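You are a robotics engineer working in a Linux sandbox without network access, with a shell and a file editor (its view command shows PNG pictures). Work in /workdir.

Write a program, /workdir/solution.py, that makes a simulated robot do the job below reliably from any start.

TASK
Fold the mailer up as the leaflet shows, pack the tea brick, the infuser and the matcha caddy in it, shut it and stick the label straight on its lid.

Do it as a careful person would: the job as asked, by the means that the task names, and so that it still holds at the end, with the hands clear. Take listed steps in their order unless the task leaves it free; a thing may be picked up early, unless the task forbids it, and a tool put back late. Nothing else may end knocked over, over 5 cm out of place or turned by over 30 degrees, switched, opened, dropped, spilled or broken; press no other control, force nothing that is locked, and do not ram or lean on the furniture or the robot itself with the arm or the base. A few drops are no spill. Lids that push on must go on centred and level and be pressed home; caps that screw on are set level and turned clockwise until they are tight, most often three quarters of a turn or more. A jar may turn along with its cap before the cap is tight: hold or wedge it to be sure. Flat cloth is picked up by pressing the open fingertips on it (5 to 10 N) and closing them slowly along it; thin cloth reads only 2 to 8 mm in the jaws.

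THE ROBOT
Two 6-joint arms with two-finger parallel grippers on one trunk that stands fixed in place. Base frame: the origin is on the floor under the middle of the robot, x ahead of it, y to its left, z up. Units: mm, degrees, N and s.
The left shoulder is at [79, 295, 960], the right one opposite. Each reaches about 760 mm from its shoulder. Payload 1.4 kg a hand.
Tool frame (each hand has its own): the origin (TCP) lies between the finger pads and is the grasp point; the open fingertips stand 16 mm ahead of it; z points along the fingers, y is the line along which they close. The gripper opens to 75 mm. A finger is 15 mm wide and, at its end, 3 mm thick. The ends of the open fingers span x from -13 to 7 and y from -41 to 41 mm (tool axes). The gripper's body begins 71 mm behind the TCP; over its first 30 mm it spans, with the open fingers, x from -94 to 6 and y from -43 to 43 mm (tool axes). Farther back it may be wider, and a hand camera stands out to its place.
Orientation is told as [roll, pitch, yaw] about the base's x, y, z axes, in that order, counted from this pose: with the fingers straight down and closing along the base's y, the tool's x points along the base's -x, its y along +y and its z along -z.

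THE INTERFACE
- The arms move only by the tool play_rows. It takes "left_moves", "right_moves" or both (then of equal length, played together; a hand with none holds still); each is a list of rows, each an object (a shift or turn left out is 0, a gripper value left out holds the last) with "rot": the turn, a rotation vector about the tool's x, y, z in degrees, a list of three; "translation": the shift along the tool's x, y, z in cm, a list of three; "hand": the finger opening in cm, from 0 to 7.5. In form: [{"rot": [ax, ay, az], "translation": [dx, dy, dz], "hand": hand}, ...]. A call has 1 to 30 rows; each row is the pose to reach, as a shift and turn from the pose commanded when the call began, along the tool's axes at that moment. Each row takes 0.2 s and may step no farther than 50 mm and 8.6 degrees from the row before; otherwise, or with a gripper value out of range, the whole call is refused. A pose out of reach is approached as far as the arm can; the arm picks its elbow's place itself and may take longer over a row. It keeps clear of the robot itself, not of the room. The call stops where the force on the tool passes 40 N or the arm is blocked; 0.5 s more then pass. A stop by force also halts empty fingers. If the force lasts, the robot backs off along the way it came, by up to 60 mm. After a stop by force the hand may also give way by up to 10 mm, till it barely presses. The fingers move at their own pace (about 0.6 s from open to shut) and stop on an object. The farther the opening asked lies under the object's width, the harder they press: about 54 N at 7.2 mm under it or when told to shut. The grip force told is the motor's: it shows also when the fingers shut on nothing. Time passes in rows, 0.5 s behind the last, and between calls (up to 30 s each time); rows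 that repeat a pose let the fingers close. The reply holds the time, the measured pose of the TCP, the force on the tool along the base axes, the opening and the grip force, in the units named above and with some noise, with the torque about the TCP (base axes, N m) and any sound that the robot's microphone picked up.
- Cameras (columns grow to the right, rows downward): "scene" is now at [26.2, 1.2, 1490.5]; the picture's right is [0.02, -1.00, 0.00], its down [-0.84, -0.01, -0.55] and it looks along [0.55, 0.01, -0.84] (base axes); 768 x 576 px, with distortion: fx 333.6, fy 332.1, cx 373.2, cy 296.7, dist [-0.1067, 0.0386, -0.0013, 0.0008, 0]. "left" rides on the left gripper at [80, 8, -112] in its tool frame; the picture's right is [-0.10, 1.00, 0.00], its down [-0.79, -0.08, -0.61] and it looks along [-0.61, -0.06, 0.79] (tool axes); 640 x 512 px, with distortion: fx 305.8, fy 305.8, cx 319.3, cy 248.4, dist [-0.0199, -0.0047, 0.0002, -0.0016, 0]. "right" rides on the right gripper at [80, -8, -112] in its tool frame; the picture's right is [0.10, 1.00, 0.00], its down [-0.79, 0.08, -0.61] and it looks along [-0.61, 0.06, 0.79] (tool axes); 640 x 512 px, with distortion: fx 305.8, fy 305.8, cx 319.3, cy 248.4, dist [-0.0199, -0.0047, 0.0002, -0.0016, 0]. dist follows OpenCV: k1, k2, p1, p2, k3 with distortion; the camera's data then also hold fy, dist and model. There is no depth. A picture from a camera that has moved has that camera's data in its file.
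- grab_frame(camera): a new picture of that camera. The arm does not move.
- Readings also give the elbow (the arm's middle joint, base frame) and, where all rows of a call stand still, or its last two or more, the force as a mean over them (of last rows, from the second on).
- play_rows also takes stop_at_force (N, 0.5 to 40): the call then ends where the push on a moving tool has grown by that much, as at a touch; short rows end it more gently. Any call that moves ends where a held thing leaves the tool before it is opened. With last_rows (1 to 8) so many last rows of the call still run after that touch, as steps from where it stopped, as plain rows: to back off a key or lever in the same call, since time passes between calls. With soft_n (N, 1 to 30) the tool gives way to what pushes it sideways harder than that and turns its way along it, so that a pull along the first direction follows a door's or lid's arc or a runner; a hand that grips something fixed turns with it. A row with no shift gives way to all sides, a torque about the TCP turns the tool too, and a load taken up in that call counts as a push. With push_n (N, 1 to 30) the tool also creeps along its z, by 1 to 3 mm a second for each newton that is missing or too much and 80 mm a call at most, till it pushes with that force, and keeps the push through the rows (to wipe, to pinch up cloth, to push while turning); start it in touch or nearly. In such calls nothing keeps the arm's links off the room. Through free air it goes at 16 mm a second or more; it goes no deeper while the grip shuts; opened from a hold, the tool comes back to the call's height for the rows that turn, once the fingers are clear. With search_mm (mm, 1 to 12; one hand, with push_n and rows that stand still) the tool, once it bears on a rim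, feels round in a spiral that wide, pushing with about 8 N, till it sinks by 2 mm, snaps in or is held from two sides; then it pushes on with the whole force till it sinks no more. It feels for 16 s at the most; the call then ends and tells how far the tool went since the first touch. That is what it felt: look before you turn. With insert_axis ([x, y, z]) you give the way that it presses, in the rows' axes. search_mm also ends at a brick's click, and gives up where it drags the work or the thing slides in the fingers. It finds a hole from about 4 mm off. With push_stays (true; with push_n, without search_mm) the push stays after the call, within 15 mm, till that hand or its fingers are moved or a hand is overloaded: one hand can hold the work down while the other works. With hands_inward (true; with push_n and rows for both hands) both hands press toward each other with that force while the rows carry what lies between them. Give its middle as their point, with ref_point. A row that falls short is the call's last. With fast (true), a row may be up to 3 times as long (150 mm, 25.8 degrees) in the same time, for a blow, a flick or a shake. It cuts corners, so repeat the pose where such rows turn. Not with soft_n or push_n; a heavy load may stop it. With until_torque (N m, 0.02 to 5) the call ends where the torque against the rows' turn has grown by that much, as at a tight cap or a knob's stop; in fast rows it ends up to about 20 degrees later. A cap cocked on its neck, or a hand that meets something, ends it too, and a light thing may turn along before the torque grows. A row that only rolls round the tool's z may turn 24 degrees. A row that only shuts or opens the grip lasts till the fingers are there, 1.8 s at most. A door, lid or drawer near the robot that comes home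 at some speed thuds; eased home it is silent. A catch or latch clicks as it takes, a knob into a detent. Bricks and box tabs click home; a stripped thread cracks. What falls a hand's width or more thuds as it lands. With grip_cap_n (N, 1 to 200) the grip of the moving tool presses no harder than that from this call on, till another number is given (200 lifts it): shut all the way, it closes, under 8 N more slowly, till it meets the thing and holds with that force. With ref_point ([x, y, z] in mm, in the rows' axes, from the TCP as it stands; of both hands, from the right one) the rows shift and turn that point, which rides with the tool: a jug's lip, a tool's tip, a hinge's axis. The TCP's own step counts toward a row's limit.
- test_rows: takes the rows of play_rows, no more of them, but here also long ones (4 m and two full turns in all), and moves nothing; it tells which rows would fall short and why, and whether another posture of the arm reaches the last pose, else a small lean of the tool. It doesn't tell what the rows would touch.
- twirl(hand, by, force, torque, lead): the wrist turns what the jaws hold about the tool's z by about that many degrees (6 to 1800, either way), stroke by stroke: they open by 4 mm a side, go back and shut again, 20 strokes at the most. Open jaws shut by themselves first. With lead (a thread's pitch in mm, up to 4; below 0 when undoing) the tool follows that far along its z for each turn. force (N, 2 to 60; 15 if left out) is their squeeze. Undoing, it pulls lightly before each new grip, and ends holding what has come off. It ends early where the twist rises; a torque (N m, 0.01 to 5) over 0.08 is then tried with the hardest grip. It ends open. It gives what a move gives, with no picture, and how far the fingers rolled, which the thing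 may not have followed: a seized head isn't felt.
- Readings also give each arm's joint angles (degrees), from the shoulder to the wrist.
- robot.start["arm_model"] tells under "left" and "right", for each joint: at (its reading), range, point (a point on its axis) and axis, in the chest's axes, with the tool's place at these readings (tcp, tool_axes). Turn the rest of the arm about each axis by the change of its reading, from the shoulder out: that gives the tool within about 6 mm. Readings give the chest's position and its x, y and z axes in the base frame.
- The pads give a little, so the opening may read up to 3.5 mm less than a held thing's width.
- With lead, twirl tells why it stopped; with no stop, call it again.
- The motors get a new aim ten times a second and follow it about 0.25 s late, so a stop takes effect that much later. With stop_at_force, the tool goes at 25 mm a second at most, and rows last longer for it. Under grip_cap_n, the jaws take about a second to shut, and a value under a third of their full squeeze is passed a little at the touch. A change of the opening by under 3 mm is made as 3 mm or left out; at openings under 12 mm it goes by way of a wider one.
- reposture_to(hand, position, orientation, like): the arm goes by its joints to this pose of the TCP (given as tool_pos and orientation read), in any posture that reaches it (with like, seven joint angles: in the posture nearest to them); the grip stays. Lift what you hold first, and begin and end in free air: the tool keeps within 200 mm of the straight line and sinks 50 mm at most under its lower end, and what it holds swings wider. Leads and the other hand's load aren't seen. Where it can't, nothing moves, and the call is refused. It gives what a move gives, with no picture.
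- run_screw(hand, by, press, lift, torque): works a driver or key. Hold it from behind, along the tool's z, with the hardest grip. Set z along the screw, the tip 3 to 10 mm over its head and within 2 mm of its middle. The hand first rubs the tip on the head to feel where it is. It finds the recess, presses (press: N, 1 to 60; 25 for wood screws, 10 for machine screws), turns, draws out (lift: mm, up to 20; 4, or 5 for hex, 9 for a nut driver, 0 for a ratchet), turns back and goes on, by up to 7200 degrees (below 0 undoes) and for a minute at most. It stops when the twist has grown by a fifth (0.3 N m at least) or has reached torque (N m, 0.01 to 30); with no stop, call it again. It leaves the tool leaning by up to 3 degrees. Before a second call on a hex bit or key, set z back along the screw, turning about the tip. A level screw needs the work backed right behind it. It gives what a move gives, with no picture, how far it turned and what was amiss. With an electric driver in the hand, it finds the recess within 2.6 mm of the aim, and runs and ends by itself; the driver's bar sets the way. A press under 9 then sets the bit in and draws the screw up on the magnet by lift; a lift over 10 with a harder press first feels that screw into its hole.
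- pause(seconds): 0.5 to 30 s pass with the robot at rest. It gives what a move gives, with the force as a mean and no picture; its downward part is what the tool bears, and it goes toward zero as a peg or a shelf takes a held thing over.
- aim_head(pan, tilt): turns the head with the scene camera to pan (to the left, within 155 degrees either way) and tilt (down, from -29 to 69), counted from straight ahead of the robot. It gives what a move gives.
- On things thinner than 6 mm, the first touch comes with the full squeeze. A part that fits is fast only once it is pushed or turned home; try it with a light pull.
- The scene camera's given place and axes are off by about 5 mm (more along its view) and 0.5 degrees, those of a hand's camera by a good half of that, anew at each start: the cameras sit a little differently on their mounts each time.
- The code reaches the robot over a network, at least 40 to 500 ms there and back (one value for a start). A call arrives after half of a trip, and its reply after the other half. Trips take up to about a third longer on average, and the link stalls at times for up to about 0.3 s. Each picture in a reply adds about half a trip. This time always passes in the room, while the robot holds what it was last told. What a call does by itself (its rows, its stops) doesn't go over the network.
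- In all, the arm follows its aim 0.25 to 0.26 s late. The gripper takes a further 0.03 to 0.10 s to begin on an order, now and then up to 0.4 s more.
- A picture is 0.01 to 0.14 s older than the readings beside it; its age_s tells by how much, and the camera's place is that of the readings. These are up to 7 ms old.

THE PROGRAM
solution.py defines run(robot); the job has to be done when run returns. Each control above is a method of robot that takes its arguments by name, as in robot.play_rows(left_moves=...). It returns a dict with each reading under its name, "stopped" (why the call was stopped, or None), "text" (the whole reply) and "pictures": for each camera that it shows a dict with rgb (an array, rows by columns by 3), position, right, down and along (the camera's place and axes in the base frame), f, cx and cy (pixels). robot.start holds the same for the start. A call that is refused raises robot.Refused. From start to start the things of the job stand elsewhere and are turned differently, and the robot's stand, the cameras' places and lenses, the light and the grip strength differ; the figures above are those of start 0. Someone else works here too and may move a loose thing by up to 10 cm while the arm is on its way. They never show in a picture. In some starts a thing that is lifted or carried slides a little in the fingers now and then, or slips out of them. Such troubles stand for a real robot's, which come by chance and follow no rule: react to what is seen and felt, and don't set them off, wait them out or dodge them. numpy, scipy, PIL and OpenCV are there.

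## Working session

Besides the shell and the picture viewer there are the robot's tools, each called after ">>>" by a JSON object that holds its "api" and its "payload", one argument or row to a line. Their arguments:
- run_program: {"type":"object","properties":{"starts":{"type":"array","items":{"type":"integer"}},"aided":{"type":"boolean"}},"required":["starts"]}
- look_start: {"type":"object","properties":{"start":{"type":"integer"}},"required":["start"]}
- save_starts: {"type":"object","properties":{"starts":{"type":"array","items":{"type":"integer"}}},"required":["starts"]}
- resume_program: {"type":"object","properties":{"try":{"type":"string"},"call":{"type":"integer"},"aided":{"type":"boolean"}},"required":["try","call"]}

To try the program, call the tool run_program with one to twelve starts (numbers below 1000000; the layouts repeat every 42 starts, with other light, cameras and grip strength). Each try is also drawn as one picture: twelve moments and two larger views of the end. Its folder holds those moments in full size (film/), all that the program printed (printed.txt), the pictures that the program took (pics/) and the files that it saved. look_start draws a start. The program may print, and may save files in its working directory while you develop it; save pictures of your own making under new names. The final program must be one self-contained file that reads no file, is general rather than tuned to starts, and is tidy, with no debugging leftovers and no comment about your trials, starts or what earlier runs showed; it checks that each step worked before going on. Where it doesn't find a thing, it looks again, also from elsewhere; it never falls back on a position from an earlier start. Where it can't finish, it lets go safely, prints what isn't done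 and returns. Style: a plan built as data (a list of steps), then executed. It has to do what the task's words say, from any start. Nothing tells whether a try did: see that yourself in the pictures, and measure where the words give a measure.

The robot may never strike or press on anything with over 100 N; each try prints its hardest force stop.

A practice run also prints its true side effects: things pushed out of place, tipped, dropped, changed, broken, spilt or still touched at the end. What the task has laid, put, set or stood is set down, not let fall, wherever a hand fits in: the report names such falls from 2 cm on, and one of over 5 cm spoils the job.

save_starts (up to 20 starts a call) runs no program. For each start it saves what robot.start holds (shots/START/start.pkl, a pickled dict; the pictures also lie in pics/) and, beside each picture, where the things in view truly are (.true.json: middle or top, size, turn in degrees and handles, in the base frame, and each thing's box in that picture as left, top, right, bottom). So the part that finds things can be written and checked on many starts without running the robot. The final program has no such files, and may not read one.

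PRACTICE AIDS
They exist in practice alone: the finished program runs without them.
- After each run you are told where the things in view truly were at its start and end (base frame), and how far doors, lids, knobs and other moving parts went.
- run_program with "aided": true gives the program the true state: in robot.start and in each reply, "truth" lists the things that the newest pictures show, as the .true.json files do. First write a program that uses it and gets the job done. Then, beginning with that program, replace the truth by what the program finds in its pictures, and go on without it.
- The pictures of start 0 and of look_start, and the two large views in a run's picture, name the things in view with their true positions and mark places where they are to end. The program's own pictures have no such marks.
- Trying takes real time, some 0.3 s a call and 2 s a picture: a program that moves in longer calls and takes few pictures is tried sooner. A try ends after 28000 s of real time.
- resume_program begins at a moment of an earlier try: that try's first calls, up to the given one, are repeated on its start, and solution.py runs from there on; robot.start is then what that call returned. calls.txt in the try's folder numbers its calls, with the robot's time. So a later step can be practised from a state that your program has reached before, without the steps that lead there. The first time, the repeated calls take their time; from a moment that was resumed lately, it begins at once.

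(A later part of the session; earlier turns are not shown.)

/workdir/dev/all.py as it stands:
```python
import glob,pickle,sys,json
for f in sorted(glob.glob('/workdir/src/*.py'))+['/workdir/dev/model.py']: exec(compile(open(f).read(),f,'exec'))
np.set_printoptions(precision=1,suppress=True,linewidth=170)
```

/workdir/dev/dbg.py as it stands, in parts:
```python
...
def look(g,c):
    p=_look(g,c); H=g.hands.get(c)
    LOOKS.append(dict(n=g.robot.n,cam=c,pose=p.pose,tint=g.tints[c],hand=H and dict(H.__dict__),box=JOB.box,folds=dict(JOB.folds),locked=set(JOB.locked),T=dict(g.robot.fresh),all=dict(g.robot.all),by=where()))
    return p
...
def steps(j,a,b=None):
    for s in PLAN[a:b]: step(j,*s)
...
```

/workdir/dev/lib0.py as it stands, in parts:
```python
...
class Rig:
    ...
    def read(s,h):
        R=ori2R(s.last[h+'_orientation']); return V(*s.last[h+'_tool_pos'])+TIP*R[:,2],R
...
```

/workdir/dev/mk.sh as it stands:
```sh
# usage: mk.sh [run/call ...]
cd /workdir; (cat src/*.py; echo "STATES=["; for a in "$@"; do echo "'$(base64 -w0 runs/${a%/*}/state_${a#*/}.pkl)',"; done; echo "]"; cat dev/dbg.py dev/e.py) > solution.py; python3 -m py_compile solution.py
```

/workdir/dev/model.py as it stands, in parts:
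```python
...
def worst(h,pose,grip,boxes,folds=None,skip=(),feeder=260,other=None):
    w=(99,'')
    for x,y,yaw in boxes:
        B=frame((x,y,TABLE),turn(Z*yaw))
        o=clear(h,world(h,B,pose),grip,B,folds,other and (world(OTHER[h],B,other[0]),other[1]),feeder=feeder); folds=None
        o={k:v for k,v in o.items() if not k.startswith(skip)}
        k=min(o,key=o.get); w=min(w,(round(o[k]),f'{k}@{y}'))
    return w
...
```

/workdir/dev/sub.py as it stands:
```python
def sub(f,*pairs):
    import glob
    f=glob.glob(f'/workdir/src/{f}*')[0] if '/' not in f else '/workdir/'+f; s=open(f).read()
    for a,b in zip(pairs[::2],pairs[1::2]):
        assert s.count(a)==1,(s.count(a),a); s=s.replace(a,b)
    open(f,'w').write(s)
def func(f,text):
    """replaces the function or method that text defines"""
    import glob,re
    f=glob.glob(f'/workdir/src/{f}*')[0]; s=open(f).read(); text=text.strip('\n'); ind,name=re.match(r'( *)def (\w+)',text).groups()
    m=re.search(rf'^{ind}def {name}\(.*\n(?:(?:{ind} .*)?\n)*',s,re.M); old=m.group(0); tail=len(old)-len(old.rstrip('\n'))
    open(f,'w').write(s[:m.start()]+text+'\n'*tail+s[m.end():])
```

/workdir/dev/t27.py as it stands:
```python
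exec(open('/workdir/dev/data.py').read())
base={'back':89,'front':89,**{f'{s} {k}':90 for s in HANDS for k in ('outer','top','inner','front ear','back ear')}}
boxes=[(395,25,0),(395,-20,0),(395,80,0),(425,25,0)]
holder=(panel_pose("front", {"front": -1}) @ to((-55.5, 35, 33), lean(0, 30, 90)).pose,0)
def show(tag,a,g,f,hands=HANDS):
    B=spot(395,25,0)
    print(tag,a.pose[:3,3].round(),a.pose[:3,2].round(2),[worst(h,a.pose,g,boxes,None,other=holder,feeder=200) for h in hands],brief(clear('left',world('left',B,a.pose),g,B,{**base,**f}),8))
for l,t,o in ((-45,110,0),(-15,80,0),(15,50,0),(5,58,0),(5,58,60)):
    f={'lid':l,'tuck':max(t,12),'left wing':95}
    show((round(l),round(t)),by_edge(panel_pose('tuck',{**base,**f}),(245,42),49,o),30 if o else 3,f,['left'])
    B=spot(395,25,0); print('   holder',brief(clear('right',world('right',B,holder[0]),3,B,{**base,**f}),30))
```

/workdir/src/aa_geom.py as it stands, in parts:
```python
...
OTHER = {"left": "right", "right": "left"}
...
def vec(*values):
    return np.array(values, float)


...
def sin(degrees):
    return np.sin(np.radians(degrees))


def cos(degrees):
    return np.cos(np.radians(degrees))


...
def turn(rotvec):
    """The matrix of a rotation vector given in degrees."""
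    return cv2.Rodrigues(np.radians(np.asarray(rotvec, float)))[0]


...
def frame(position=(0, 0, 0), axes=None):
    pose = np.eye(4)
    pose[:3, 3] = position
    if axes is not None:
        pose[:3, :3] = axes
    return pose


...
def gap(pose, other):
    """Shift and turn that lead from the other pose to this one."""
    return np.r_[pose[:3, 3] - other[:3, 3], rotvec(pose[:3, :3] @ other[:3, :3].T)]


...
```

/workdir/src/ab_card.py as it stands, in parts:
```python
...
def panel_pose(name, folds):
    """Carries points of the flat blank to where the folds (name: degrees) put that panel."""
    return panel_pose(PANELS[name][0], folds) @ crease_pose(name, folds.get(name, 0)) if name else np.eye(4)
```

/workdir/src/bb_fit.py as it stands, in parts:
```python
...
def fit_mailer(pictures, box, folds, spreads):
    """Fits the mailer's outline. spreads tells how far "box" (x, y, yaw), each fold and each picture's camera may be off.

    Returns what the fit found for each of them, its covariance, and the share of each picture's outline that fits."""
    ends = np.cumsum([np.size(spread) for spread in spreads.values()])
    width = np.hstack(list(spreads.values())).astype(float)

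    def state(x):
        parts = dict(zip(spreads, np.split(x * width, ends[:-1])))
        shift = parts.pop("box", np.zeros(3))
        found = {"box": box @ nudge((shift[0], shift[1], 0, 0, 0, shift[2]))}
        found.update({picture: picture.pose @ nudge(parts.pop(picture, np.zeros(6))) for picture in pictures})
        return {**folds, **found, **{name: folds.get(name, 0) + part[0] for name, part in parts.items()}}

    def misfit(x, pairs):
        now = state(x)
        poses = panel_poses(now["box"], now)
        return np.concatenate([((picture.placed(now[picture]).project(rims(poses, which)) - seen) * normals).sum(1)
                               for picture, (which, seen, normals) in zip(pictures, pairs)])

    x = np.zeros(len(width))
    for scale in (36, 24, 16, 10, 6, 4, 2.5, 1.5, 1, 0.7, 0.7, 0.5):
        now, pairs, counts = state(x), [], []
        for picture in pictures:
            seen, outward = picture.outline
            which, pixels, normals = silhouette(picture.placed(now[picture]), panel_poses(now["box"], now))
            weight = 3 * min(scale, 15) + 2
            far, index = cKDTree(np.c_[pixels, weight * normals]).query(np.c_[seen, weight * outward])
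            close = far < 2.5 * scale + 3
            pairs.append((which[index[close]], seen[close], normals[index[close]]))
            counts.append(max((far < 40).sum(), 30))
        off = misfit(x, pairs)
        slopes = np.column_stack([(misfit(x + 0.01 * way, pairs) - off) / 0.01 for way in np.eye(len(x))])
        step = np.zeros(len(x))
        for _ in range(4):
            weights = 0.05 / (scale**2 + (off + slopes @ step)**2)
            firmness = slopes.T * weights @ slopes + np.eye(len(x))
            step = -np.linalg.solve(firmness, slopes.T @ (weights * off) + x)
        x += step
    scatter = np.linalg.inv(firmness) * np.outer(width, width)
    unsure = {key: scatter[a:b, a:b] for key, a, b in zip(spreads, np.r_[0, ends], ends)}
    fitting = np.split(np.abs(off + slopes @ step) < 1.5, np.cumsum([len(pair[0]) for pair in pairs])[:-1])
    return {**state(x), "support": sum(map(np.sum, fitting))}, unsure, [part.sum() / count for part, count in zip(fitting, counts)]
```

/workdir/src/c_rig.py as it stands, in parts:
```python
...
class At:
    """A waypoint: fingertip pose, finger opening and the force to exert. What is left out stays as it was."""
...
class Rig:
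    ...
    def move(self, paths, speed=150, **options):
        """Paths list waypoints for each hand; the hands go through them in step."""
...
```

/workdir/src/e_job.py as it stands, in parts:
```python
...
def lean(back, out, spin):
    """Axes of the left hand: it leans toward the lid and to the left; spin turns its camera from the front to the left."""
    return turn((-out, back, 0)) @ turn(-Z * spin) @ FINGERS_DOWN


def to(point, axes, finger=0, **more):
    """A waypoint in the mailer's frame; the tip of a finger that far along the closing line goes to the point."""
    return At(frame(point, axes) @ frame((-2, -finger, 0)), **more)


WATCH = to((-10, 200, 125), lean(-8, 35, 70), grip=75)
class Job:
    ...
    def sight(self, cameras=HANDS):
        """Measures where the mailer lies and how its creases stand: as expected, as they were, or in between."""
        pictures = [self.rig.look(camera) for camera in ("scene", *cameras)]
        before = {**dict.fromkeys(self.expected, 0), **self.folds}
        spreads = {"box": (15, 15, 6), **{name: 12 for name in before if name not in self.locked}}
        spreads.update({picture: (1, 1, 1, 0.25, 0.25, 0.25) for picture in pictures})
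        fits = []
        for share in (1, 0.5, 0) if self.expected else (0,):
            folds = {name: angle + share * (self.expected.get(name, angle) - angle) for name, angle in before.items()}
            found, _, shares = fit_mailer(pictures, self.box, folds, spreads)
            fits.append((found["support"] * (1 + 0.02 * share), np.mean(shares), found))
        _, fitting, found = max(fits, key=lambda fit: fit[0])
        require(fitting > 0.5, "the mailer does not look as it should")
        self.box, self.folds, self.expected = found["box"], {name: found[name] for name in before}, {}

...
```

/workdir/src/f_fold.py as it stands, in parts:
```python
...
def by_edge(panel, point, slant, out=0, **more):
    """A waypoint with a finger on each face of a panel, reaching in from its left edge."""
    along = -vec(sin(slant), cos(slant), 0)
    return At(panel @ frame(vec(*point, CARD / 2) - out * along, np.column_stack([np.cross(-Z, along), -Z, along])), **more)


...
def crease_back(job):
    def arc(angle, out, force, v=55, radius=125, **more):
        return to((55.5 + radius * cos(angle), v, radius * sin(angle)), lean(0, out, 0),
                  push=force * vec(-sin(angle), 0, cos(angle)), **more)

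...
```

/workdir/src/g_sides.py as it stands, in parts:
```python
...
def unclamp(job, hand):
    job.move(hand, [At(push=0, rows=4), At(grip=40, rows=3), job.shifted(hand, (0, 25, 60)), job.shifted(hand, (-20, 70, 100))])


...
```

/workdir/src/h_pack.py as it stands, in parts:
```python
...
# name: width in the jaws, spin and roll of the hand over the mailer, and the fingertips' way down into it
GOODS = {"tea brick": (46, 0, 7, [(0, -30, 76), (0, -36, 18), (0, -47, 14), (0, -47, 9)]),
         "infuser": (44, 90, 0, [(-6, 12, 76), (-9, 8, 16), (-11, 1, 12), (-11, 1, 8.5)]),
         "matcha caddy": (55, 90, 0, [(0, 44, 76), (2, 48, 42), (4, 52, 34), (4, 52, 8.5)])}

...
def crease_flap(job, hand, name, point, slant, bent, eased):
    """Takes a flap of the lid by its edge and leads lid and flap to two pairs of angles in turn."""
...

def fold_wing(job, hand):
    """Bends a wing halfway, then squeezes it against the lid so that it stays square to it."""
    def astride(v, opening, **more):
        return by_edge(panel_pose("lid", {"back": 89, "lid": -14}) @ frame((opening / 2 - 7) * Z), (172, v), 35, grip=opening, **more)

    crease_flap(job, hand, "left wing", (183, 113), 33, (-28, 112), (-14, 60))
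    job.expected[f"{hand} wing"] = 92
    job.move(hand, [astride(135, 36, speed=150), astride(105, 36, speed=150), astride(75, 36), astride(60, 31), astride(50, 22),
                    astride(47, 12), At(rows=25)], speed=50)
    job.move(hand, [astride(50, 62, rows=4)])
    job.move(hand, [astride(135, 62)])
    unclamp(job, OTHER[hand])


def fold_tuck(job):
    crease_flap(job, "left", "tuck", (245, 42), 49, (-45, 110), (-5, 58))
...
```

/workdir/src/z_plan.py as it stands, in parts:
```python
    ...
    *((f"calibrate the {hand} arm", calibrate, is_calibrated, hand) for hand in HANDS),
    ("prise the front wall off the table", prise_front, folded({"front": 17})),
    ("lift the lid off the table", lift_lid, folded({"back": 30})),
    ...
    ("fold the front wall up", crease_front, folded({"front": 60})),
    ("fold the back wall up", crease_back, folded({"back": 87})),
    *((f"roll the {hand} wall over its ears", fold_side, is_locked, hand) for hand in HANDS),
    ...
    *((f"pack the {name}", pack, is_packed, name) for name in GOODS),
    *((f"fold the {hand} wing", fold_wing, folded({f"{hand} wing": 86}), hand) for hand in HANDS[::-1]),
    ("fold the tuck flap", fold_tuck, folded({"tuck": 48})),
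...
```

View /tmp/a.png

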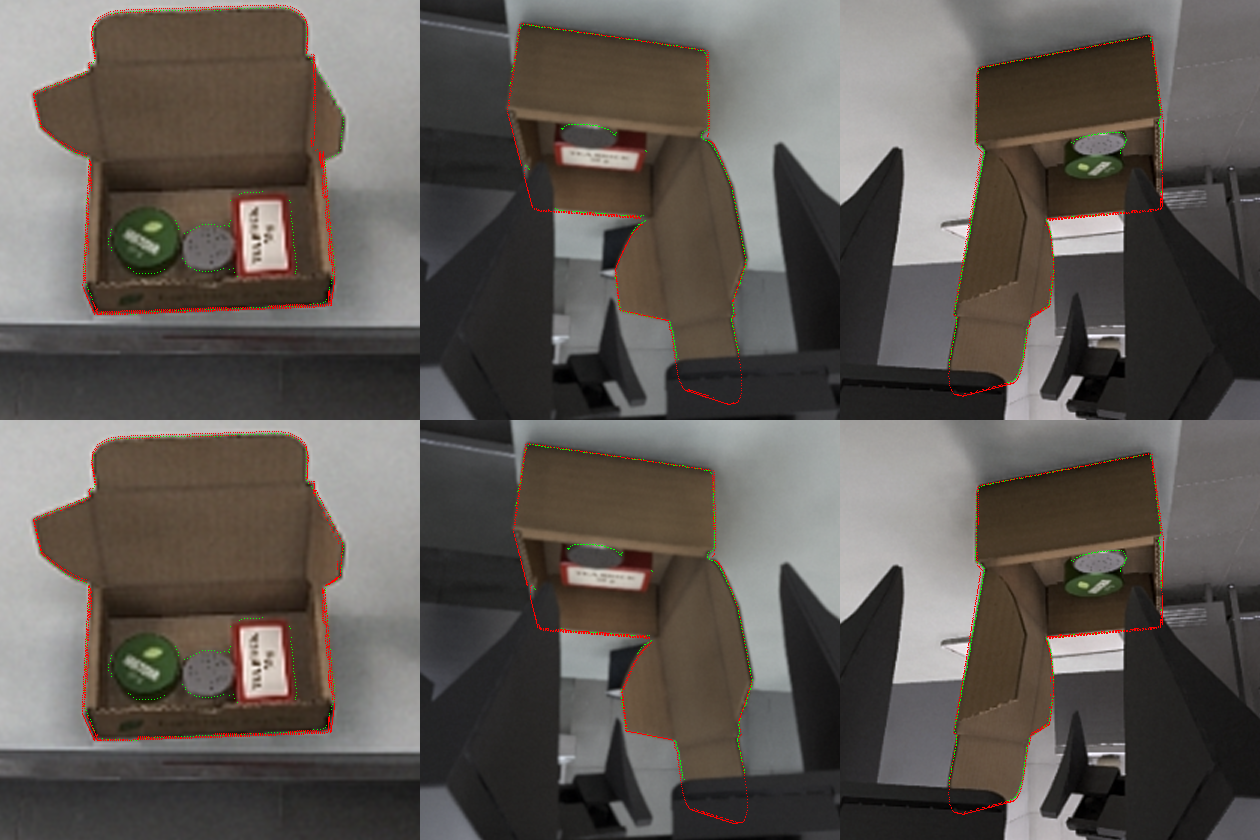

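```bash
cd /workdir && python3 - <<'E'
exec(open('/workdir/dev/sub.py').read())
sub('bb_fit','now, pairs, counts = state(x), [], []','now, pairs, counts, support = state(x), [], [], 0',
'''            counts.append(max((far < 40).sum(), 30))
''','''            counts.append(max((far < 40).sum(), 30))
            size = np.linalg.norm(gap(picture.pose, box)[:3]) / picture.focal[0]
            support += size * np.maximum(1 - (far / (1.5 + 4 / size))**2, 0).sum()
''','"support": sum(map(np.sum, fitting))}','"support": support}',
'''Returns what the fit found for each of them, its covariance, and the share of each picture's outline that fits."""''',
'''Returns what the fit found for each of them (and as "support" the length of outline that it explains), its
    covariance, and the share of each picture's outline that fits."""''')
sub('e_job','(1 + 0.02 * share)','(1 + 0.005 * share)')
func('h_pack','''
def fold_wing(job, hand):
    """Bends a wing halfway, then squeezes it against the lid so that it stays square to it."""
    def astride(v, behind, ahead, **more):
        middle = panel_pose("lid", {"back": 89, "lid": -14}) @ frame((ahead - behind) / 2 * Z)
        return by_edge(middle, (172, v), 35, grip=ahead + behind, **more)

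    crease_flap(job, hand, "left wing", (183, 113), 33, (-28, 112), (-14, 60))
    job.expected[f"{hand} wing"] = 94
    job.move(hand, [astride(135, 20, 29, speed=150), astride(105, 20, 29, speed=150), astride(76, 18, 29), astride(60, 7, 24),
                    astride(50, 7, 15), astride(47, 7, 5), At(rows=25)], speed=50)
    job.move(hand, [astride(50, 12, 55, rows=4)])
    job.move(hand, [astride(135, 12, 55)])
    unclamp(job, OTHER[hand])
''')
sub('dev/dbg.py',"folds=dict(JOB.folds),","folds=dict(JOB.folds),expected=dict(JOB.expected),")
E
python3 dev/v5.py 094_start0 261 "[{'right wing':94},{'right wing':47},{'right wing':0}]";python3 dev/v5.py 094_start0 280 "[{'right wing':64,'left wing':w} for w in (94,50,8)]"; for a in "089_start9 258" "089_start0 257"; do python3 dev/v5.py $a "[{'right wing':94},{'right wing':47},{'right wing':0}]"; done; cat runs/094_start0/calls.txt | sed -n 245,262p | cut -c1-150
```

```text
{'right wing': 94} 2068.9586663971877 [0.67, 0.97, 0.92] {'lid': (-8, 0.2), 'left wing': (8, 0.5), 'left outer': (88, 1.0), 'right outer': (91, 0.9), 'right wing': (95, 4.6)}
{'right wing': 47} 2142.005612209393 [0.73, 0.96, 0.86] {'lid': (-8, 0.2), 'left wing': (8, 0.5), 'left outer': (88, 1.0), 'right outer': (90, 0.9), 'right wing': (67, 2.0)}
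{'right wing': 0} 2009.3939431787599 [0.68, 0.86, 0.85] {'lid': (-8, 0.2), 'left wing': (8, 0.5), 'left outer': (88, 1.0), 'right outer': (91, 1.0), 'right wing': (27, 2.0)}
{'right wing': 64, 'left wing': 94} 2140.2540455492003 [0.7, 0.96, 0.94] {'lid': (-13, 0.2), 'right wing': (67, 1.9), 'left wing': (96, 1.7), 'left outer': (88, 1.0), 'right outer': (90, 0.9)}
{'right wing': 64, 'left wing': 50} 2062.1686807297087 [0.64, 0.96, 0.94] {'lid': (-13, 0.2), 'right wing': (67, 1.9), 'left wing': (67, 4.5), 'left outer': (88, 1.0), 'right outer': (90, 0.9)}
{'right wing': 64, 'left wing': 8} 1978.7683198196569 [0.64, 0.96, 0.81] {'lid': (-13, 0.2), 'right wing': (67, 1.9), 'left wing': (23, 0.9), 'left outer': (88, 1.1), 'right outer': (90, 1.0)}
{'right wing': 94} 2157.327778922964 [0.57, 0.95, 0.95] {'lid': (-14, 0.2), 'left outer': (89, 0.9), 'left wing': (7, 0.5), 'right outer': (90, 0.9), 'right wing': (94, 3.7)}
{'right wing': 47} 2234.042517032963 [0.62, 0.96, 0.95] {'lid': (-14, 0.2), 'left outer': (90, 0.9), 'left wing': (7, 0.5), 'right outer': (89, 0.9), 'right wing': (63, 1.9)}
{'right wing': 0} 2125.7838416343748 [0.58, 0.87, 0.95] {'lid': (-14, 0.2), 'left outer': (89, 1.0), 'left wing': (7, 0.5), 'right outer': (90, 1.0), 'right wing': (27, 0.6)}
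{'right wing': 94} 2091.0507019004126 [0.67, 0.96, 0.95] {'lid': (-13, 0.2), 'left wing': (7, 0.5), 'left outer': (89, 1.0), 'right outer': (90, 0.9), 'right wing': (97, 3.5)}
{'right wing': 47} 2168.4931453754193 [0.74, 0.93, 0.95] {'lid': (-13, 0.2), 'left wing': (7, 0.5), 'left outer': (90, 0.9), 'right outer': (90, 0.9), 'right wing': (59, 2.0)}
{'right wing': 0} 2044.3880804459577 [0.69, 0.82, 0.95] {'lid': (-13, 0.2), 'left wing': (7, 0.5), 'left outer': (90, 1.0), 'right outer': (90, 1.0), 'right wing': (25, 0.5)}
245 558.5 s grab_frame
246 559.0 s grab_frame
247 563.4 s play_rows
248 570.3 s play_rows
249 571.8 s play_rows
250 574.5 s play_rows
251 575.7 s play_rows
252 577.0 s play_rows
253 583.9 s play_rows
254 587.4 s play_rows
255 589.0 s play_rows
256 590.5 s play_rows
257 594.2 s play_rows
258 596.1 s play_rows
259 596.5 s grab_frame
260 597.0 s grab_frame
261 597.6 s grab_frame
262 604.4 s play_rows
```

```bash
cd /workdir && cat > dev/e.py <<'E'
RETRY=False
PEEK=[('press_lid',('right',))]
SPLIT={'wings_in':20,'tuck_in':6,'cams':('left','right')}
def go(j):
    steps(j,15)
E
sh dev/mk.sh 089_start0/242
```

```text
(no output)
```

>>> {"api": "resume_program", "payload": {
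  "try": "089_start0",
  "call": 242,
  "aided": true
}}

```text
start 0: the program ran to its end; ended at 786 s after 135 calls; force stops 0; side effects: none; picture: runs/095_start0/film.png
truly, at the start (base frame, mm): mailer middle [475.0, 54.0, 741.0], turned -97.0 degrees; tea brick middle [488.0, 349.0, 755.0], turned -79.0 degrees; mailer inside top [479.0, 53.0, 743.0], turned -97.0 degrees; infuser middle [569.0, 364.0, 757.0], turned -83.0 degrees; matcha caddy middle [407.0, 348.0, 757.0], turned -83.0 degrees; label middle [472.0, -301.0, 815.0], turned -129.0 degrees; mailer right front ear middle [380.0, -50.0, 741.0], turned to -0.0 degrees (shut 90.0, open 0.0); mailer front wall middle [393.0, 63.0, 741.0], turned to 0.0 degrees (shut 90.0, open 0.0); mailer left front ear middle [407.0, 177.0, 741.0], turned to -0.0 degrees (shut 90.0, open 0.0); mailer right outer wall middle [460.0, -67.0, 741.0], turned to -0.0 degrees (shut 90.0, open 0.0); mailer right wall top middle [457.0, -97.0, 741.0], turned to 0.0 degrees (shut 90.0, open 0.0); mailer right inner wall middle [453.0, -127.0, 741.0], turned to 0.0 degrees (shut 90.0, open 0.0); mailer left wall top middle [493.0, 204.0, 741.0], turned to 0.0 degrees (shut 90.0, open 0.0); mailer left inner wall middle [496.0, 234.0, 741.0], turned to 0.0 degrees (shut 90.0, open 0.0); mailer left outer wall middle [489.0, 174.0, 741.0], turned to -0.0 degrees (shut 90.0, open 0.0); order tray middle [492.0, 354.0, 744.0], turned -83.0 degrees
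truly, at the end (base frame, mm): mailer middle [376.0, 30.0, 741.0], turned -96.0 degrees; tea brick middle [369.0, -11.0, 752.0], turned -1.0 degrees; label middle [472.0, -301.0, 815.0], turned -129.0 degrees; mailer left wall top middle [385.0, 120.0, 797.0], turned to 80.9 degrees (shut 90.0, open 0.0); mailer left lid wing middle [382.0, 107.0, 791.0], turned to 104.4 degrees (shut 90.0, open 0.0); mailer left outer wall middle [386.0, 123.0, 769.0], turned to 89.6 degrees (shut 90.0, open 0.0); mailer left inner wall middle [385.0, 116.0, 771.0], turned to 98.2 degrees (shut 90.0, open 0.0); mailer right wall top middle [367.0, -59.0, 797.0], turned to 81.0 degrees (shut 90.0, open 0.0); mailer right lid wing middle [366.0, -50.0, 791.0], turned to 94.3 degrees (shut 90.0, open 0.0); mailer right outer wall middle [367.0, -63.0, 769.0], turned to 89.6 degrees (shut 90.0, open 0.0); mailer right inner wall middle [367.0, -56.0, 771.0], turned to 98.2 degrees (shut 90.0, open 0.0); mailer lid middle [380.0, 30.0, 810.0], turned to 76.1 degrees (shut 90.0, open 0.0); label feeder middle [503.0, -326.0, 777.0], turned -129.0 degrees; order tray middle [492.0, 354.0, 744.0], turned -83.0 degrees; mailer tuck flap middle [326.0, 35.0, 799.0], turned to 99.2 degrees (shut 90.0, open 0.0); mailer front wall middle [321.0, 36.0, 769.0], turned to 89.5 degrees (shut 90.0, open 0.0)
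truly, parts that move: mailer right front ear turns from 90 (shut) to 0 (open) degrees: -0 at the start, -0 to 89.5 on the way, 89.5 at the end; mailer front wall turns from 90 (shut) to 0 (open) degrees: 0 at the start, 0 to 90.2 on the way, 89.5 at the end; mailer left front ear turns from 90 (shut) to 0 (open) degrees: -0 at the start, -0 to 89.5 on the way, 89.5 at the end; mailer right outer wall turns from 90 (shut) to 0 (open) degrees: -0 at the start, -0 to 89.6 on the way, 89.6 at the end; mailer right wall top turns from 90 (shut) to 0 (open) degrees: 0 at the start, 0 to 81 on the way, 81 at the end; mailer right inner wall turns from 90 (shut) to 0 (open) degrees: 0 at the start, 0 to 98.3 on the way, 98.2 at the end; mailer left wall top turns from 90 (shut) to 0 (open) degrees: 0 at the start, 0 to 80.9 on the way, 80.9 at the end; mailer left inner wall turns from 90 (shut) to 0 (open) degrees: 0 at the start, 0 to 98.3 on the way, 98.2 at the end
```

```bash
cd /workdir; dev/l
```

```text
== runs/095_start0
[242] t=552 fold_wing right
  246 sight (73,96) (393,29,0) d(11,9,0) l=-11 lw=8? lo=88/90 ro=89? rw=1 
  261 sight (71,95,94) (394,29,0) d(12,8,0) l=-13 rw=94 lw=7 lo=89 ro=91 
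[261] t=596 fold_wing left
  265 sight (73,99) (393,29,-1) d(11,8,-1) l=-12 rw=90/94 lw=7 lo=89? ro=93/90 
  280 sight (71,96,95) (394,29,-1) d(12,8,-1) l=-13 lw=97 rw=92/94 lo=89 ro=91 
[280] t=644 fold_tuck
  284 sight (71,99) (393,29,-1) d(12,7,-1) l=-12 lw=97 rw=88/94 lo=88? ro=94/90 t=-1? 
  294 sight (71,88,92) (393,30,-1) d(12,8,-1) l=-11/-15 t=59? lw=97 rw=92/94 lo=89 ro=90 
[294] t=677 wings_in
     297  l(76,-3,173)d(2,-3,2)F(2,0,2)g0.0 r(7,-199,124)d(-3,0,-3)F(-3,1,0)g74.5 l=-12 t=60 lw=97 rw=94 box(-12,-8,1)
     300  l(23,0,166)d(4,0,2)F(6,-1,2)g0.0 r(8,-199,124)d(-2,0,-2)F(-4,0,0)g74.5 l=14 t=60 lw=97 rw=94 box(-12,-8,1)
     303  l(-22,0,138)d(4,0,5)F(3,0,2)g0.0 r(8,-199,124)d(-2,0,-2)F(-3,0,1)g74.5 l=41 t=60 lw=97 rw=94 box(-12,-8,1)
     306  l(-54,0,86)d(-1,0,0)F(-1,2,5)g0.0 r(8,-200,124)d(-1,0,-2)F(-3,1,1)g74.5 l=74 t=60 lw=97 rw=94 box(-12,-8,1)
     309  l(-54,0,85)d(-1,0,0)F(1,0,4)g0.0 r(9,-200,124)d(-1,0,-2)F(-3,0,1)g74.5 l=74 t=60 lw=97 rw=94 box(-12,-8,1)
     312  l(6,128,168)d(2,-2,1)F(5,0,0)g0.0 r(9,-200,124)d(-1,0,-2)F(-2,0,0)g74.5 l=44 t=60 lw=97 rw=94 box(-12,-8,1)
  316 sight (92,80,70) (394,30,-1) d(13,8,-1) l=47/44 t=59? lw=97 rw=93 lo=89 ro=91 
[316] t=715 tuck_in
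     319  l(4,197,128)d(-1,-2,1)F(3,0,0)g75.0 r(47,-166,105)d(-1,0,-1)F(-6,1,0)g0.0 l=44 lw=97 rw=94 box(-13,-8,1)
     322  l(4,197,128)d(-1,-2,1)F(4,0,0)g75.0 r(82,-118,76)d(1,-1,0)F(-3,-1,2)g0.0 l=44 lw=97 rw=94 box(-13,-8,1)
     325  l(4,197,128)d(-1,-2,1)F(3,0,1)g75.0 r(70,-25,11)d(1,-2,1)F(1,0,2)g0.0 l=44 lw=97 rw=94 box(-13,-8,1)
     328  l(4,197,127)d(-1,-1,1)F(3,-1,0)g75.0 r(65,-25,-3)d(1,-3,-3)F(-1,-2,14)g0.0 l=43 lw=97 rw=94 box(-13,-8,0)
     331  l(-50,-33,178)d(-1,2,-3)F(-2,5,-1)g30.4 r(65,-25,-3)d(1,-3,-3)F(1,-1,14)g0.0 l=43 t=60 rw=94 box(-13,-8,0)
     334  l(-39,-35,140)d(-1,0,-2)F(0,-1,2)g30.4 r(65,-25,-3)d(1,-3,-3)F(1,0,15)g0.0 l=43 t=60 rw=94 box(-13,-8,0)
     337  l(-38,-36,135)d(-2,-1,-1)F(-2,-1,3)g30.4 r(65,-25,-3)d(1,-3,-3)F(1,-2,15)g0.0 l=45 t=66 rw=94 box(-13,-8,0)
     340  l(-32,-32,107)d(-6,3,-7)F(-3,-1,5)g30.7 r(64,-25,-3)d(0,-3,-3)F(4,-1,14)g0.0 l=54 t=100 rw=94 box(-11,-7,-1)
     343  l(-31,-31,100)d(-6,4,-9)F(-5,2,4)g27.3 r(63,-25,-3)d(-1,-3,-3)F(3,-1,13)g0.0 l=58 t=106 rw=94 box(-10,-6,-2)
     346  l(-32,-27,85)d(-1,8,-7)F(-2,-1,3)g30.4 r(63,-25,-3)d(-1,-3,-3)F(5,-2,13)g0.0 l=67 t=108 rw=94 box(-9,-6,-3)
     349  l(-33,-28,73)d(4,7,4)F(-4,2,8)g30.4 r(63,-25,-3)d(-1,-3,-3)F(4,-1,14)g0.0 l=75 t=110 rw=94 box(-9,-6,-3)
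     352  l(-35,-31,73)d(2,4,4)F(-1,0,5)g30.4 r(65,-25,-2)d(1,-3,-2)F(4,-2,13)g0.0 l=75 t=110 rw=94 box(-9,-6,-3)
     355  l(-34,-33,74)d(3,2,5)F(-1,1,4)g45.4 r(65,-25,-2)d(1,-3,-2)F(2,-2,13)g0.0 l=73 t=101 rw=94 box(-9,-6,-3)
     358  l(-61,-18,106)d(1,2,2)F(3,-4,-1)g45.6 r(65,-25,-2)d(1,-3,-2)F(2,-1,14)g0.0 l=73 t=101 rw=94 box(-9,-6,-3)
     361  l(-62,-18,106)d(1,2,2)F(2,-2,0)g45.6 r(74,-72,46)d(-3,-1,-2)F(7,1,-3)g0.0 l=73 t=101 rw=94 box(-10,-7,-3)
     364  l(-62,-18,106)d(1,2,2)F(3,-3,0)g45.6 r(82,-141,87)d(0,-1,-3)F(-3,1,-2)g0.0 l=73 t=101 rw=94 box(-10,-7,-3)
  368 sight (100,92,91) (396,31,-5) d(12,8,-1) l=75/73 t=100 lw=96 rw=92/94 lo=89 ro=91 
[368] t=767 press_lid
     371 press_lid l(-25,-6,77)d(5,-4,19)F(-4,4,21)g0.0 r(20,-199,127)d(-1,-1,1)F(4,-1,0)g75.0 l=76 t=99 lw=102 rw=94 box(-12,-8,1)
     373 press_lid l(-42,29,111)d(1,1,0)F(1,-2,-1)g0.0 r(20,-199,127)d(-1,-1,1)F(2,0,-1)g75.0 l=76 t=99 lw=104 rw=94 box(-20,-1,-1)
  377 sight (100,100,96) (388,38,-6) d(12,8,0) l=78/76 t=95/99 lw=96/104 rw=91/94 lo=89 ro=90 
STOP 377 check
```

```bash
cd /workdir && python3 - <<'E'
exec(open('/workdir/dev/sub.py').read())
sub('h_pack','[(0, -30, 76), (0, -36, 18), (0, -47, 14), (0, -47, 9)]','[(0, -30, 76), (0, -36, 18), (0, -45, 14), (0, -45, 9)]',
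'(44, 90, 0, [(-6, 12, 76), (-9, 8, 16), (-11, 1, 12), (-11, 1, 8.5)])','(44, 90, 11, [(-10, 12, 80), (-16, 10, 20), (-20, 3, 16), (-20, 3, 12)])',
'(55, 90, 0, [(0, 44, 76), (2, 48, 42), (4, 52, 34), (4, 52, 8.5)])','(55, 90, -14, [(6, 44, 82), (14, 48, 46), (18, 48, 24), (18, 41, 19), (18, 41, 14.5)])',
'astride(47, 7, 5)','astride(47, 7, 6.5)')
sub('z_plan','wing": 86}','wing": 83}')
E
sed -i '/^for l,t,o/,$d' dev/t27.py && cat >> dev/t27.py <<'E'
holder=(WATCH.pose,75)
for name,(w,spin,roll,way) in GOODS.items():
    axes = turn(-Z * spin) @ turn(-X * roll) @ lean(-25, 0, 0)
    for p in way: show(name,to(p,axes),w,{'lid':-11,'left wing':8},['left'])
    show('open',to(p,axes),w+6,{'lid':-11,'left wing':8},['left'])
    for k in (.3,1): show('up',to(p+k*vec(-5,8,70),axes),w+6,{'lid':-11,'left wing':8},['left'])
E
python3 dev/t27.py; grep -h "seek" runs/089_*/log.txt | grep -v "at(.*,[23][0-9][0-9]," | sort -k3,3 -s
```

```text
tea brick [  2. -30.  77.] [ 0.4 -0.1 -0.9] [(57, 'J4@-20')] 
tea brick [  2. -36.  19.] [ 0.4 -0.1 -0.9] [(62, 'J3@80')] 
tea brick [  2. -45.  15.] [ 0.4 -0.1 -0.9] [(63, 'J3@80')] base/fa=6 right top/fb=7 right inner/fb=7
tea brick [  2. -45.  10.] [ 0.4 -0.1 -0.9] [(63, 'J3@80')] base/fa=1 right top/fb=7 right inner/fb=7
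open [  2. -45.  10.] [ 0.4 -0.1 -0.9] [(63, 'J3@80')] base/fa=1 right top/fb=4 right inner/fb=4
up [  0. -42.  31.] [ 0.4 -0.1 -0.9] [(63, 'J3@80')] 
up [ -3. -37.  80.] [ 0.4 -0.1 -0.9] [(56, 'J4@-20')] 
infuser [-10.  10.  81.] [-0.2 -0.4 -0.9] [(33, 'J4@25')] 
infuser [-16.   8.  21.] [-0.2 -0.4 -0.9] [(44, 'J4@25')] tuck/wrist=-11
infuser [-20.   1.  17.] [-0.2 -0.4 -0.9] [(45, 'J4@25')] tuck/wrist=-7 base/fa=6 front/fb=7 lid/wrist=8
infuser [-20.   1.  13.] [-0.2 -0.4 -0.9] [(46, 'J4@25')] tuck/wrist=-8 base/fa=2 lid/wrist=5 front/fb=6
open [-20.   1.  13.] [-0.2 -0.4 -0.9] [(46, 'J4@25')] tuck/wrist=-8 base/fa=2 front/fb=4 lid/wrist=5
up [-21.   4.  34.] [-0.2 -0.4 -0.9] [(43, 'J4@25')] tuck/wrist=-2 front/fb=4
up [-25.   9.  83.] [-0.2 -0.4 -0.9] [(35, 'J4@25')] 
matcha caddy [ 6. 42. 83.] [ 0.2 -0.4 -0.9] [(52, 'J3@80')] 
matcha caddy [14. 46. 47.] [ 0.2 -0.4 -0.9] [(51, 'J3@80')] 
matcha caddy [18. 46. 25.] [ 0.2 -0.4 -0.9] [(50, 'J3@80')] back/fa=6 lid/fa=6
matcha caddy [18. 39. 20.] [ 0.2 -0.4 -0.9] [(51, 'J3@80')] lid/fa=6 back/fa=6 base/fb=7
matcha caddy [18. 39. 15.] [ 0.2 -0.4 -0.9] [(51, 'J3@80')] base/fb=3 lid/fa=6 back/fa=6
open [18. 39. 15.] [ 0.2 -0.4 -0.9] [(51, 'J3@80')] back/fa=3 lid/fa=3 base/fb=3
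up [16. 42. 36.] [ 0.2 -0.4 -0.9] [(51, 'J3@80')] back/fa=5 lid/fa=5
up [13. 47. 85.] [ 0.2 -0.4 -0.9] [(53, 'J6@80')] 
  226 seek infuser 0.65 d(6,-3,0) at(-11,2,14,-3,0)
  210 seek infuser 0.69 d(-1,-1,0) at(-11,4,14,-23,0)
  232 seek infuser 0.65 d(-3,-2,0) at(-12,4,14,-35,0)
  212 seek infuser 0.69 d(-1,-3,0) at(-11,0,14,27,0)
  227 seek infuser 0.64 d(-1,-3,0) at(-11,2,14,-3,0)
  242 seek matcha caddy 0.74 d(0,0,0) at(2,52,14,-33,0)
  226 seek matcha caddy 0.74 d(-1,0,0) at(1,55,14,35,0)
  248 seek matcha caddy 0.74 d(-1,0,0) at(0,52,14,34,0)
  228 seek matcha caddy 0.72 d(-1,-1,0) at(1,53,14,35,0)
  243 seek matcha caddy 0.75 d(0,1,0) at(0,56,14,-23,0)
  210 seek tea brick 0.76 d(-1,-1,1) at(-1,-39,12,1,0)
  194 seek tea brick 0.82 d(7,-1,0) at(2,-41,12,0,0)
  216 seek tea brick 0.77 d(-1,-2,1) at(-2,-41,12,0,0)
  196 seek tea brick 0.83 d(8,-1,1) at(1,-41,12,0,0)
  211 seek tea brick 0.83 d(8,-1,0) at(3,-37,12,0,0)
```

```bash
cd /workdir && python3 - <<'E'
exec(open('/workdir/dev/sub.py').read())
sub('h_pack','(46, 0, 7, [(0, -30, 76), (0, -36, 18), (0, -45, 14), (0, -45, 9)])','(46, 0, 11, [(0, -30, 78), (0, -38, 20), (0, -51, 16), (0, -51, 11)])',
'(44, 90, 11, [(-10, 12, 80), (-16, 10, 20), (-20, 3, 16), (-20, 3, 12)])','(44, 90, 7, [(-10, 12, 80), (-16, 9, 18), (-19, 1, 14), (-19, 1, 10)])',
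'(55, 90, -14, [(6, 44, 82), (14, 48, 46), (18, 48, 24), (18, 41, 19), (18, 41, 14.5)])','(55, 90, -15, [(6, 44, 82), (14, 47, 46), (19, 47, 22), (20, 40, 19), (20, 40, 14.5)])')
E
python3 dev/t27.py; for s in 6 9; do echo == $s; awk '/lean_lid/{exit} {print}' runs/089_start$s/log.txt | sed 's/ !.t=8. !.i=9.//g' | cut -c1-250; done
```

```text
tea brick [  2. -30.  79.] [ 0.4 -0.2 -0.9] [(61, 'J3@80')] 
tea brick [  2. -38.  21.] [ 0.4 -0.2 -0.9] [(59, 'J3@80')] 
tea brick [  2. -51.  17.] [ 0.4 -0.2 -0.9] [(61, 'J3@80')] right top/fb=5 right inner/fb=5 base/fa=6
tea brick [  2. -51.  12.] [ 0.4 -0.2 -0.9] [(61, 'J3@80')] base/fa=2 right top/fb=4 right inner/fb=4
open [  2. -51.  12.] [ 0.4 -0.2 -0.9] [(61, 'J3@80')] base/fa=2 right top/fb=2 right inner/fb=2 right front ear/fb=6
up [  0. -48.  33.] [ 0.4 -0.2 -0.9] [(61, 'J3@80')] right top/fb=6 right inner/fb=6
up [ -3. -43.  82.] [ 0.4 -0.2 -0.9] [(60, 'J4@-20')] 
infuser [-10.  10.  81.] [-0.1 -0.4 -0.9] [(39, 'J4@25')] 
infuser [-16.   7.  19.] [-0.1 -0.4 -0.9] [(51, 'J4@25')] tuck/wrist=3 front/fb=8
infuser [-19.  -1.  15.] [-0.1 -0.4 -0.9] [(52, 'J4@25')] front/fb=4 base/fa=5 tuck/wrist=6
infuser [-19.  -1.  11.] [-0.1 -0.4 -0.9] [(52, 'J4@25')] base/fa=3 front/fb=4 tuck/wrist=5
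open [-19.  -1.  11.] [-0.1 -0.4 -0.9] [(52, 'J4@25')] front/fb=1 base/fa=3 tuck/wrist=5
up [-20.   2.  32.] [-0.1 -0.4 -0.9] [(49, 'J4@25')] front/fb=3
up [-24.   7.  81.] [-0.1 -0.4 -0.9] [(41, 'J4@25')] 
matcha caddy [ 6. 42. 83.] [ 0.2 -0.4 -0.9] [(51, 'J3@80')] 
matcha caddy [14. 45. 47.] [ 0.2 -0.4 -0.9] [(50, 'J3@80')] 
matcha caddy [19. 45. 23.] [ 0.2 -0.4 -0.9] [(49, 'J3@80')] back/fa=6 lid/fa=6
matcha caddy [20. 38. 20.] [ 0.2 -0.4 -0.9] [(50, 'J3@80')] lid/fa=5 back/fa=5 base/fb=6
matcha caddy [20. 38. 15.] [ 0.2 -0.4 -0.9] [(50, 'J3@80')] base/fb=2 back/fa=5 lid/fa=5
open [20. 38. 15.] [ 0.2 -0.4 -0.9] [(50, 'J3@80')] lid/fa=2 base/fb=2 back/fa=2
up [18. 41. 36.] [ 0.2 -0.4 -0.9] [(50, 'J3@80')] lid/fa=4 back/fa=4
up [15. 46. 85.] [ 0.2 -0.4 -0.9] [(53, 'J6@80')] 
== 6
[0] t=0 survey
[5] t=4 slide_blank
  10 sight (81) (389,96,17) d(6,2,0)  
[10] t=18 calibrate left
  28 sight (82) (389,96,17) d(6,2,0)  
[28] t=42 calibrate right
  46 sight (81) (389,96,17) d(6,2,0)  
[46] t=68 prise_front
  57 sight (79,90,83) (391,96,17) d(7,2,0) f=19 
[57] t=98 lift_lid
  60 sight (69,77) (394,98,16) d(8,2,0) tilt=11? f=11 !b=32 !l=-21
  69 sight (73,89,87) (395,98,16) d(7,3,0) b=43 l=2 lw=10 f=13 
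[69] t=130 slide_blank
  74 sight (75) (423,90,20) d(6,2,0) b=45/41 l=-6/1 lw=9 f=15 
[74] t=144 crease_front
   NOTE 88 ['stopped in row 1 (right hand): the arm was blocked (hand on something outside); the commanded pose is now the measured one']
TROUBLE 90 [('steer', 'self.braced(hand, [At(at.pose, at.grip, at.push + extra)], s'), ('braced', 'self.move(hand, path, [At() if at.push is None else At(push=')]
     93 after l(-23,36,39)d(-1,-1,0)F(0,0,0)g35.7 r(35,-30,6)d(2,0,1)F(-4,-2,1)g0.0 f=79 b=40 box(12,6,-7)
Trouble trying to fold the front wall up: stopped in row 1 (right hand): the arm was blocked (hand on something outside); the commanded pose is now the measured one
  103 sight (63,64,77) (443,99,12) d(7,2,0) f=-8/67 b=42 l=-1? lw=9? 
[103] t=183 crease_back
TROUBLE 104 [('crease_back', 'job.move("left", [arc(25, 55, 0, v=170, grip=0), arc(25, 55,'), ('follow', 'raise Trouble(f"the {self.name} hand cannot reach {at.pose[:')]
     107 after l(-3,196,125)d(0,1,-1)F(-4,0,-1)g74.5 r(-15,-142,1)d(-5,-3,-2)F(-3,-2,21)g0.0 f=67 b=40 box(-7,-2,0)
Trouble trying to fold the back wall up: the left hand cannot reach [561. 299. 799.]
  117 sight (64,76,79) (444,100,12) d(8,2,0) b=41 f=68 lbe=-0 rbe=-1? l=-1? lw=9? 
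[117] t=203 crease_back
TROUBLE 118 [('crease_back', 'job.move("left", [arc(25, 55, 0, v=170, grip=0), arc(25, 55,'), ('follow', 'raise Trouble(f"the {self.name} hand cannot reach {at.pose[:')]
     121 after l(-2,203,126)d(-1,1,0)F(-3,0,0)g74.5 r(-14,-140,1)d(-4,-1,-2)F(-3,-3,21)g0.0 f=67 b=40 box(-8,-2,0)
Trouble trying to fold the back wall up: the left hand cannot reach [562. 301. 798.]
  131 sight (65,76,81) (445,100,12) d(8,2,0) b=41 f=68 lbe=-0 rbe=-1? l=-1? lw=9? 
[131] t=223 crease_back
TROUBLE 132 [('crease_back', 'job.move("left", [arc(25, 55, 0, v=170, grip=0), arc(25, 55,'), ('follow', 'raise Trouble(f"the {self.name} hand cannot reach {at.pose[:')]
     135 after l(-1,205,126)d(0,2,0)F(-4,-2,0)g74.5 r(-13,-141,2)d(-3,-3,-2)F(0,-1,19)g0.0 f=67 b=40 box(-7,-1,0)
Trouble trying to fold the back wall up: the left hand cannot reach [562. 303. 798.]
  145 sight (66,75,76) (445,102,13) d(7,2,0) b=41 f=68 lbe=-0 rbe=-1? l=-1? lw=9? 
STOP 145 given up
== 9
[0] t=0 survey
[5] t=4 slide_blank
  10 sight (82) (420,-3,18) d(0,-1,0)  
[10] t=16 calibrate left
  28 sight (81) (420,-3,18) d(0,-1,0)  
[28] t=40 calibrate right
  46 sight (82) (421,-3,18) d(1,-1,0)  
[46] t=68 prise_front
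  57 sight (80,84,85) (424,-1,17) d(2,0,0) f=18 
[57] t=96 lift_lid
  60 sight (64,74) (426,0,17) d(2,-1,0) tilt=11? f=11 !b=11
  69 sight (60,63,67) (427,0,18) d(1,-1,0) b=42 l=-14/2 lw=1/10 f=13 
[69] t=128 slide_blank
[69] t=128 crease_front
  83 sight (54,63,71) (428,1,17) d(1,-1,0) f=2/79 b=43 l=-0 lw=10 
[83] t=157 crease_back
  102 sight (40,51,49) (426,2,18) d(1,-1,0) b=41/96 f=66 lbe=1/-38 rbe=9? l=-14/-1 lw=10/6 
[102] t=194 fold_side left
  107 sight (91,97) (402,-31,2) d(1,-2,0) b=94 f=88 lbe=-38? rbe=-38 l=-2 lw=6 
  116 sight (75,88) (402,-30,2) d(1,-1,0) lbe=-38? lfe=5/89 b=88 f=89 rbe=-38 l=-2 lw=6 
   NOTE 121 ['stopped in row 3 (right hand): the force on the tool passed its limit at 40 N (the readings are from after the stop); the commanded pose is now the me']
TROUBLE 123 [('fold_side', 'roll_side(job, hand)'), ('roll_side', 'job.move(hand, [to((-6, 87, 21), tilted(0), grip=0, push=0, ')]
     126 after l(-6,88,25)d(0,0,0)F(0,1,0)g8.6 r(-57,-36,20)d(0,0,0)F(0,0,0)g2.3 f=89 b=86 lfe=90 lbe=90 lo=90 lt=75 li=105 lw=6 box(-1,0,-1)
Trouble trying to roll the left wall over its ears: stopped in row 3 (right hand): the force on the tool passed its limit at 40 N (the readings are from after the stop); the commanded pose is now the measured one
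  136 sight (80,86,83) (401,-27,1) d(0,0,0) lo=8/90 lt=4/75 li=4/104 lbe=81/90 lfe=88? b=88/86 f=89 rbe=-31? l=-2/-0 lw=6 
[136] t=265 fold_side left
  141 sight (74,98) (399,-28,2) d(1,-2,0) lo=89 lt=63/76 li=67/102 lbe=90? lfe=88? b=87 f=89 rbe=-32 l=-1 lw=6 
  144 sight (74,98) (399,-28,2) d(1,-2,0) lbe=90? lfe=88? lo=89 lt=63/76 li=67/102 b=87 f=89 rbe=-32 l=-1 lw=6 
   NOTE 148 ['heard: click, click']
  156 sight (90,99,85) (398,-27,2) d(0,-1,0) lo=89 rbe=-31? l=-1/0 lw=6
[156] t=300 fold_side right
  161 sight (94,90) (399,104,-2) d(1,1,0) lo=89 rbe=-32? l=-0 lw=6
  170 sight (87,89) (401,104,-2) d(3,0,0) rbe=-32? rfe=4/89 lo=89 l=-0 lw=6
   NOTE 176 ['heard: click, click']
  184 sight (98,99,98) (400,104,-2) d(1,-1,0) lo=90 l=1 lw=7 ro=91
```

```bash
cd /workdir && awk '/lift_lid/{exit} {print}' runs/089_start0/log.txt | cut -c1-250; echo; awk '/pack tea/{p=1} /pack inf/{exit} p' runs/089_start3/log.txt | sed 's/ !.t=8. !.i=9.//g'| cut -c1-250; grep -h -A1 "prise_front" runs/089_*/log.txt | grep sight | cut -c1-80; nproc
```

```text
[0] t=0 survey
[5] t=4 slide_blank
  10 sight (78) (454,18,11) d(11,8,0)  
[10] t=20 slide_blank
  15 sight (80) (448,13,15) d(12,8,0)  
[15] t=34 slide_blank
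  20 sight (80) (443,10,18) d(12,8,-1)  
[20] t=49 calibrate left
  38 sight (80) (443,10,18) d(12,8,-1)  
[38] t=79 calibrate right
  56 sight (80) (443,10,18) d(12,8,-1)  
[56] t=112 prise_front
   NOTE 61 ['stopped in row 12 (left hand): the held thing left the tool; the commanded pose is now the measured one']
TROUBLE 63 [('prise_front', 'job.move("left", [rolled(12, 67, rows=3), At(rows=5), rolled')]
     66 after l(-79,31,17)d(0,0,0)F(2,-2,-1)g51.4 r(-306,-405,199)d(0,0,0)F(0,1,0)g75.0 f=21 box(-10,-7,0)
Trouble trying to prise the front wall off the table: stopped in row 12 (left hand): the held thing left the tool; the commanded pose is now the measured one
  76 sight (80,88,78) (446,10,18) d(13,7,0) f=20 

[176] t=368 pack tea brick
  178 seek tea brick 0.96 d(-2,1,1) at(12,277,15,-14,0)
  183 sight (70,99) (400,26,0) d(4,3,0) l=-13 lw=8 lo=90 ro=89 !rt=79 !ri=100
   NOTE 184 ['stopped in row 1 (left hand): the held thing left the tool; the commanded pose is now the measured one']
TROUBLE 186 [('pack', 'job.move("left", [to((-15, 150, 50), turn(Z * spin / 4) @ ax')]
     189 after l(14,275,53)d(0,0,0)F(0,0,0)g36.6 r(2,-197,126)d(0,0,0)F(0,0,0)g74.8 l=-14 lo=90 lt=80 li=99 lw=6 ro=90 rt=79 ri=100 box(-4,-3,0)
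Trouble trying to pack the tea brick: stopped in row 1 (left hand): the held thing left the tool; the commanded pose is now the measured one
  199 sight (69,94,99) (399,25,0) d(3,2,0) l=-13 lw=7 lo=90 ro=90 !rt=79 !ri=100
  200 seek tea brick 0.03 d(26,-210,-75) at(10,278,15,-12,0)
[200] t=394 pack tea brick
  202 seek tea brick 0.96 d(-1,0,-1) at(10,278,15,-12,0)
  207 sight (69,99) (399,26,0) d(3,3,0) l=-13 lw=8/6 lo=90 ro=89 !rt=79 !ri=100
  215 sight (68,93,99) (399,25,0) d(3,2,0) l=-13 lw=7 lo=90 ro=89 !rt=79 !ri=100
  216 seek tea brick 0.77 d(-1,-2,1) at(-2,-41,12,0,0)
  57 sight (78,90,81) (396,-63,18) d(6,8,0) f=17 
  57 sight (78,86,80) (381,-28,21) d(4,1,0) f=18 
  62 sight (77,89,86) (387,36,22) d(1,1,0) f=18 
  57 sight (79,90,83) (391,96,17) d(7,2,0) f=19 
  57 sight (80,84,85) (424,-1,17) d(2,0,0) f=18 
2
```

```bash
cd /workdir && cat > dev/t28.py <<'E'
exec(open('/workdir/dev/data.py').read())
def arc(angle, out, v=55, radius=125,back=0):
    return to((55.5 + radius * cos(angle), v, radius * sin(angle)), lean(back, out, 0))
for B in ((422,-60,20),(438,110,20),(445,125,15),(445,100,12),(415,-75,24)):
    print(B,[worst('left',a.pose,0,[B],None,skip=('tray',))[0] for a in (arc(25,55,170),arc(25,55,170,back=-12),arc(25,50,170,back=-12),arc(25,55,100),arc(25,55,100,back=-6),arc(55,57,75),arc(88,55),arc(112,50,radius=110),arc(130,42,radius=60),arc(70,55,75,90),arc(65,50,170),arc(65,50,170,back=-12))])
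E
python3 dev/t28.py
```

```text
(422, -60, 20) [37, 43, 48, 41, 44, 42, 48, 55, 60, 45, 43, 50]
(438, 110, 20) [28, 33, 38, 34, 35, 32, 36, 41, 49, 35, 34, 38]
(445, 125, 15) [-36, 32, 37, -11, 28, 31, 34, 39, 47, 33, 19, 37]
(445, 100, 12) [-46, 32, 33, -23, 22, 31, 34, 39, 47, 33, 18, 37]
(415, -75, 24) [39, 47, 51, 44, 48, 46, 53, 54, 57, 50, 46, 47]
```

```bash
cd /workdir && python3 - <<'E'
exec(open('/workdir/dev/sub.py').read())
sub('f_fold','lean(0, out, 0),\n                  push=force * vec(-sin','lean(max((75 - v) / 3, -12) if v > 75 else 0, out, 0),\n                  push=force * vec(-sin')
sub('f_fold','lean(max((75 - v) / 3, -12) if v > 75 else 0, out, 0)','lean(np.clip((75 - v) / 3, -12, 0), out, 0)')
sub('z_plan','"front": 17','"front": 15','''    ("fold the back wall up"''','''    ("keep the blank within reach", slide_blank, is_in_reach),
    ("fold the back wall up"''')
E
cat > dev/e.py <<'E'
ATTEMPTS=3
PEEK=[('take_label',('right',))]
def go(j): steps(j,0)
E
sh dev/mk.sh
```

```text
(no output)
```

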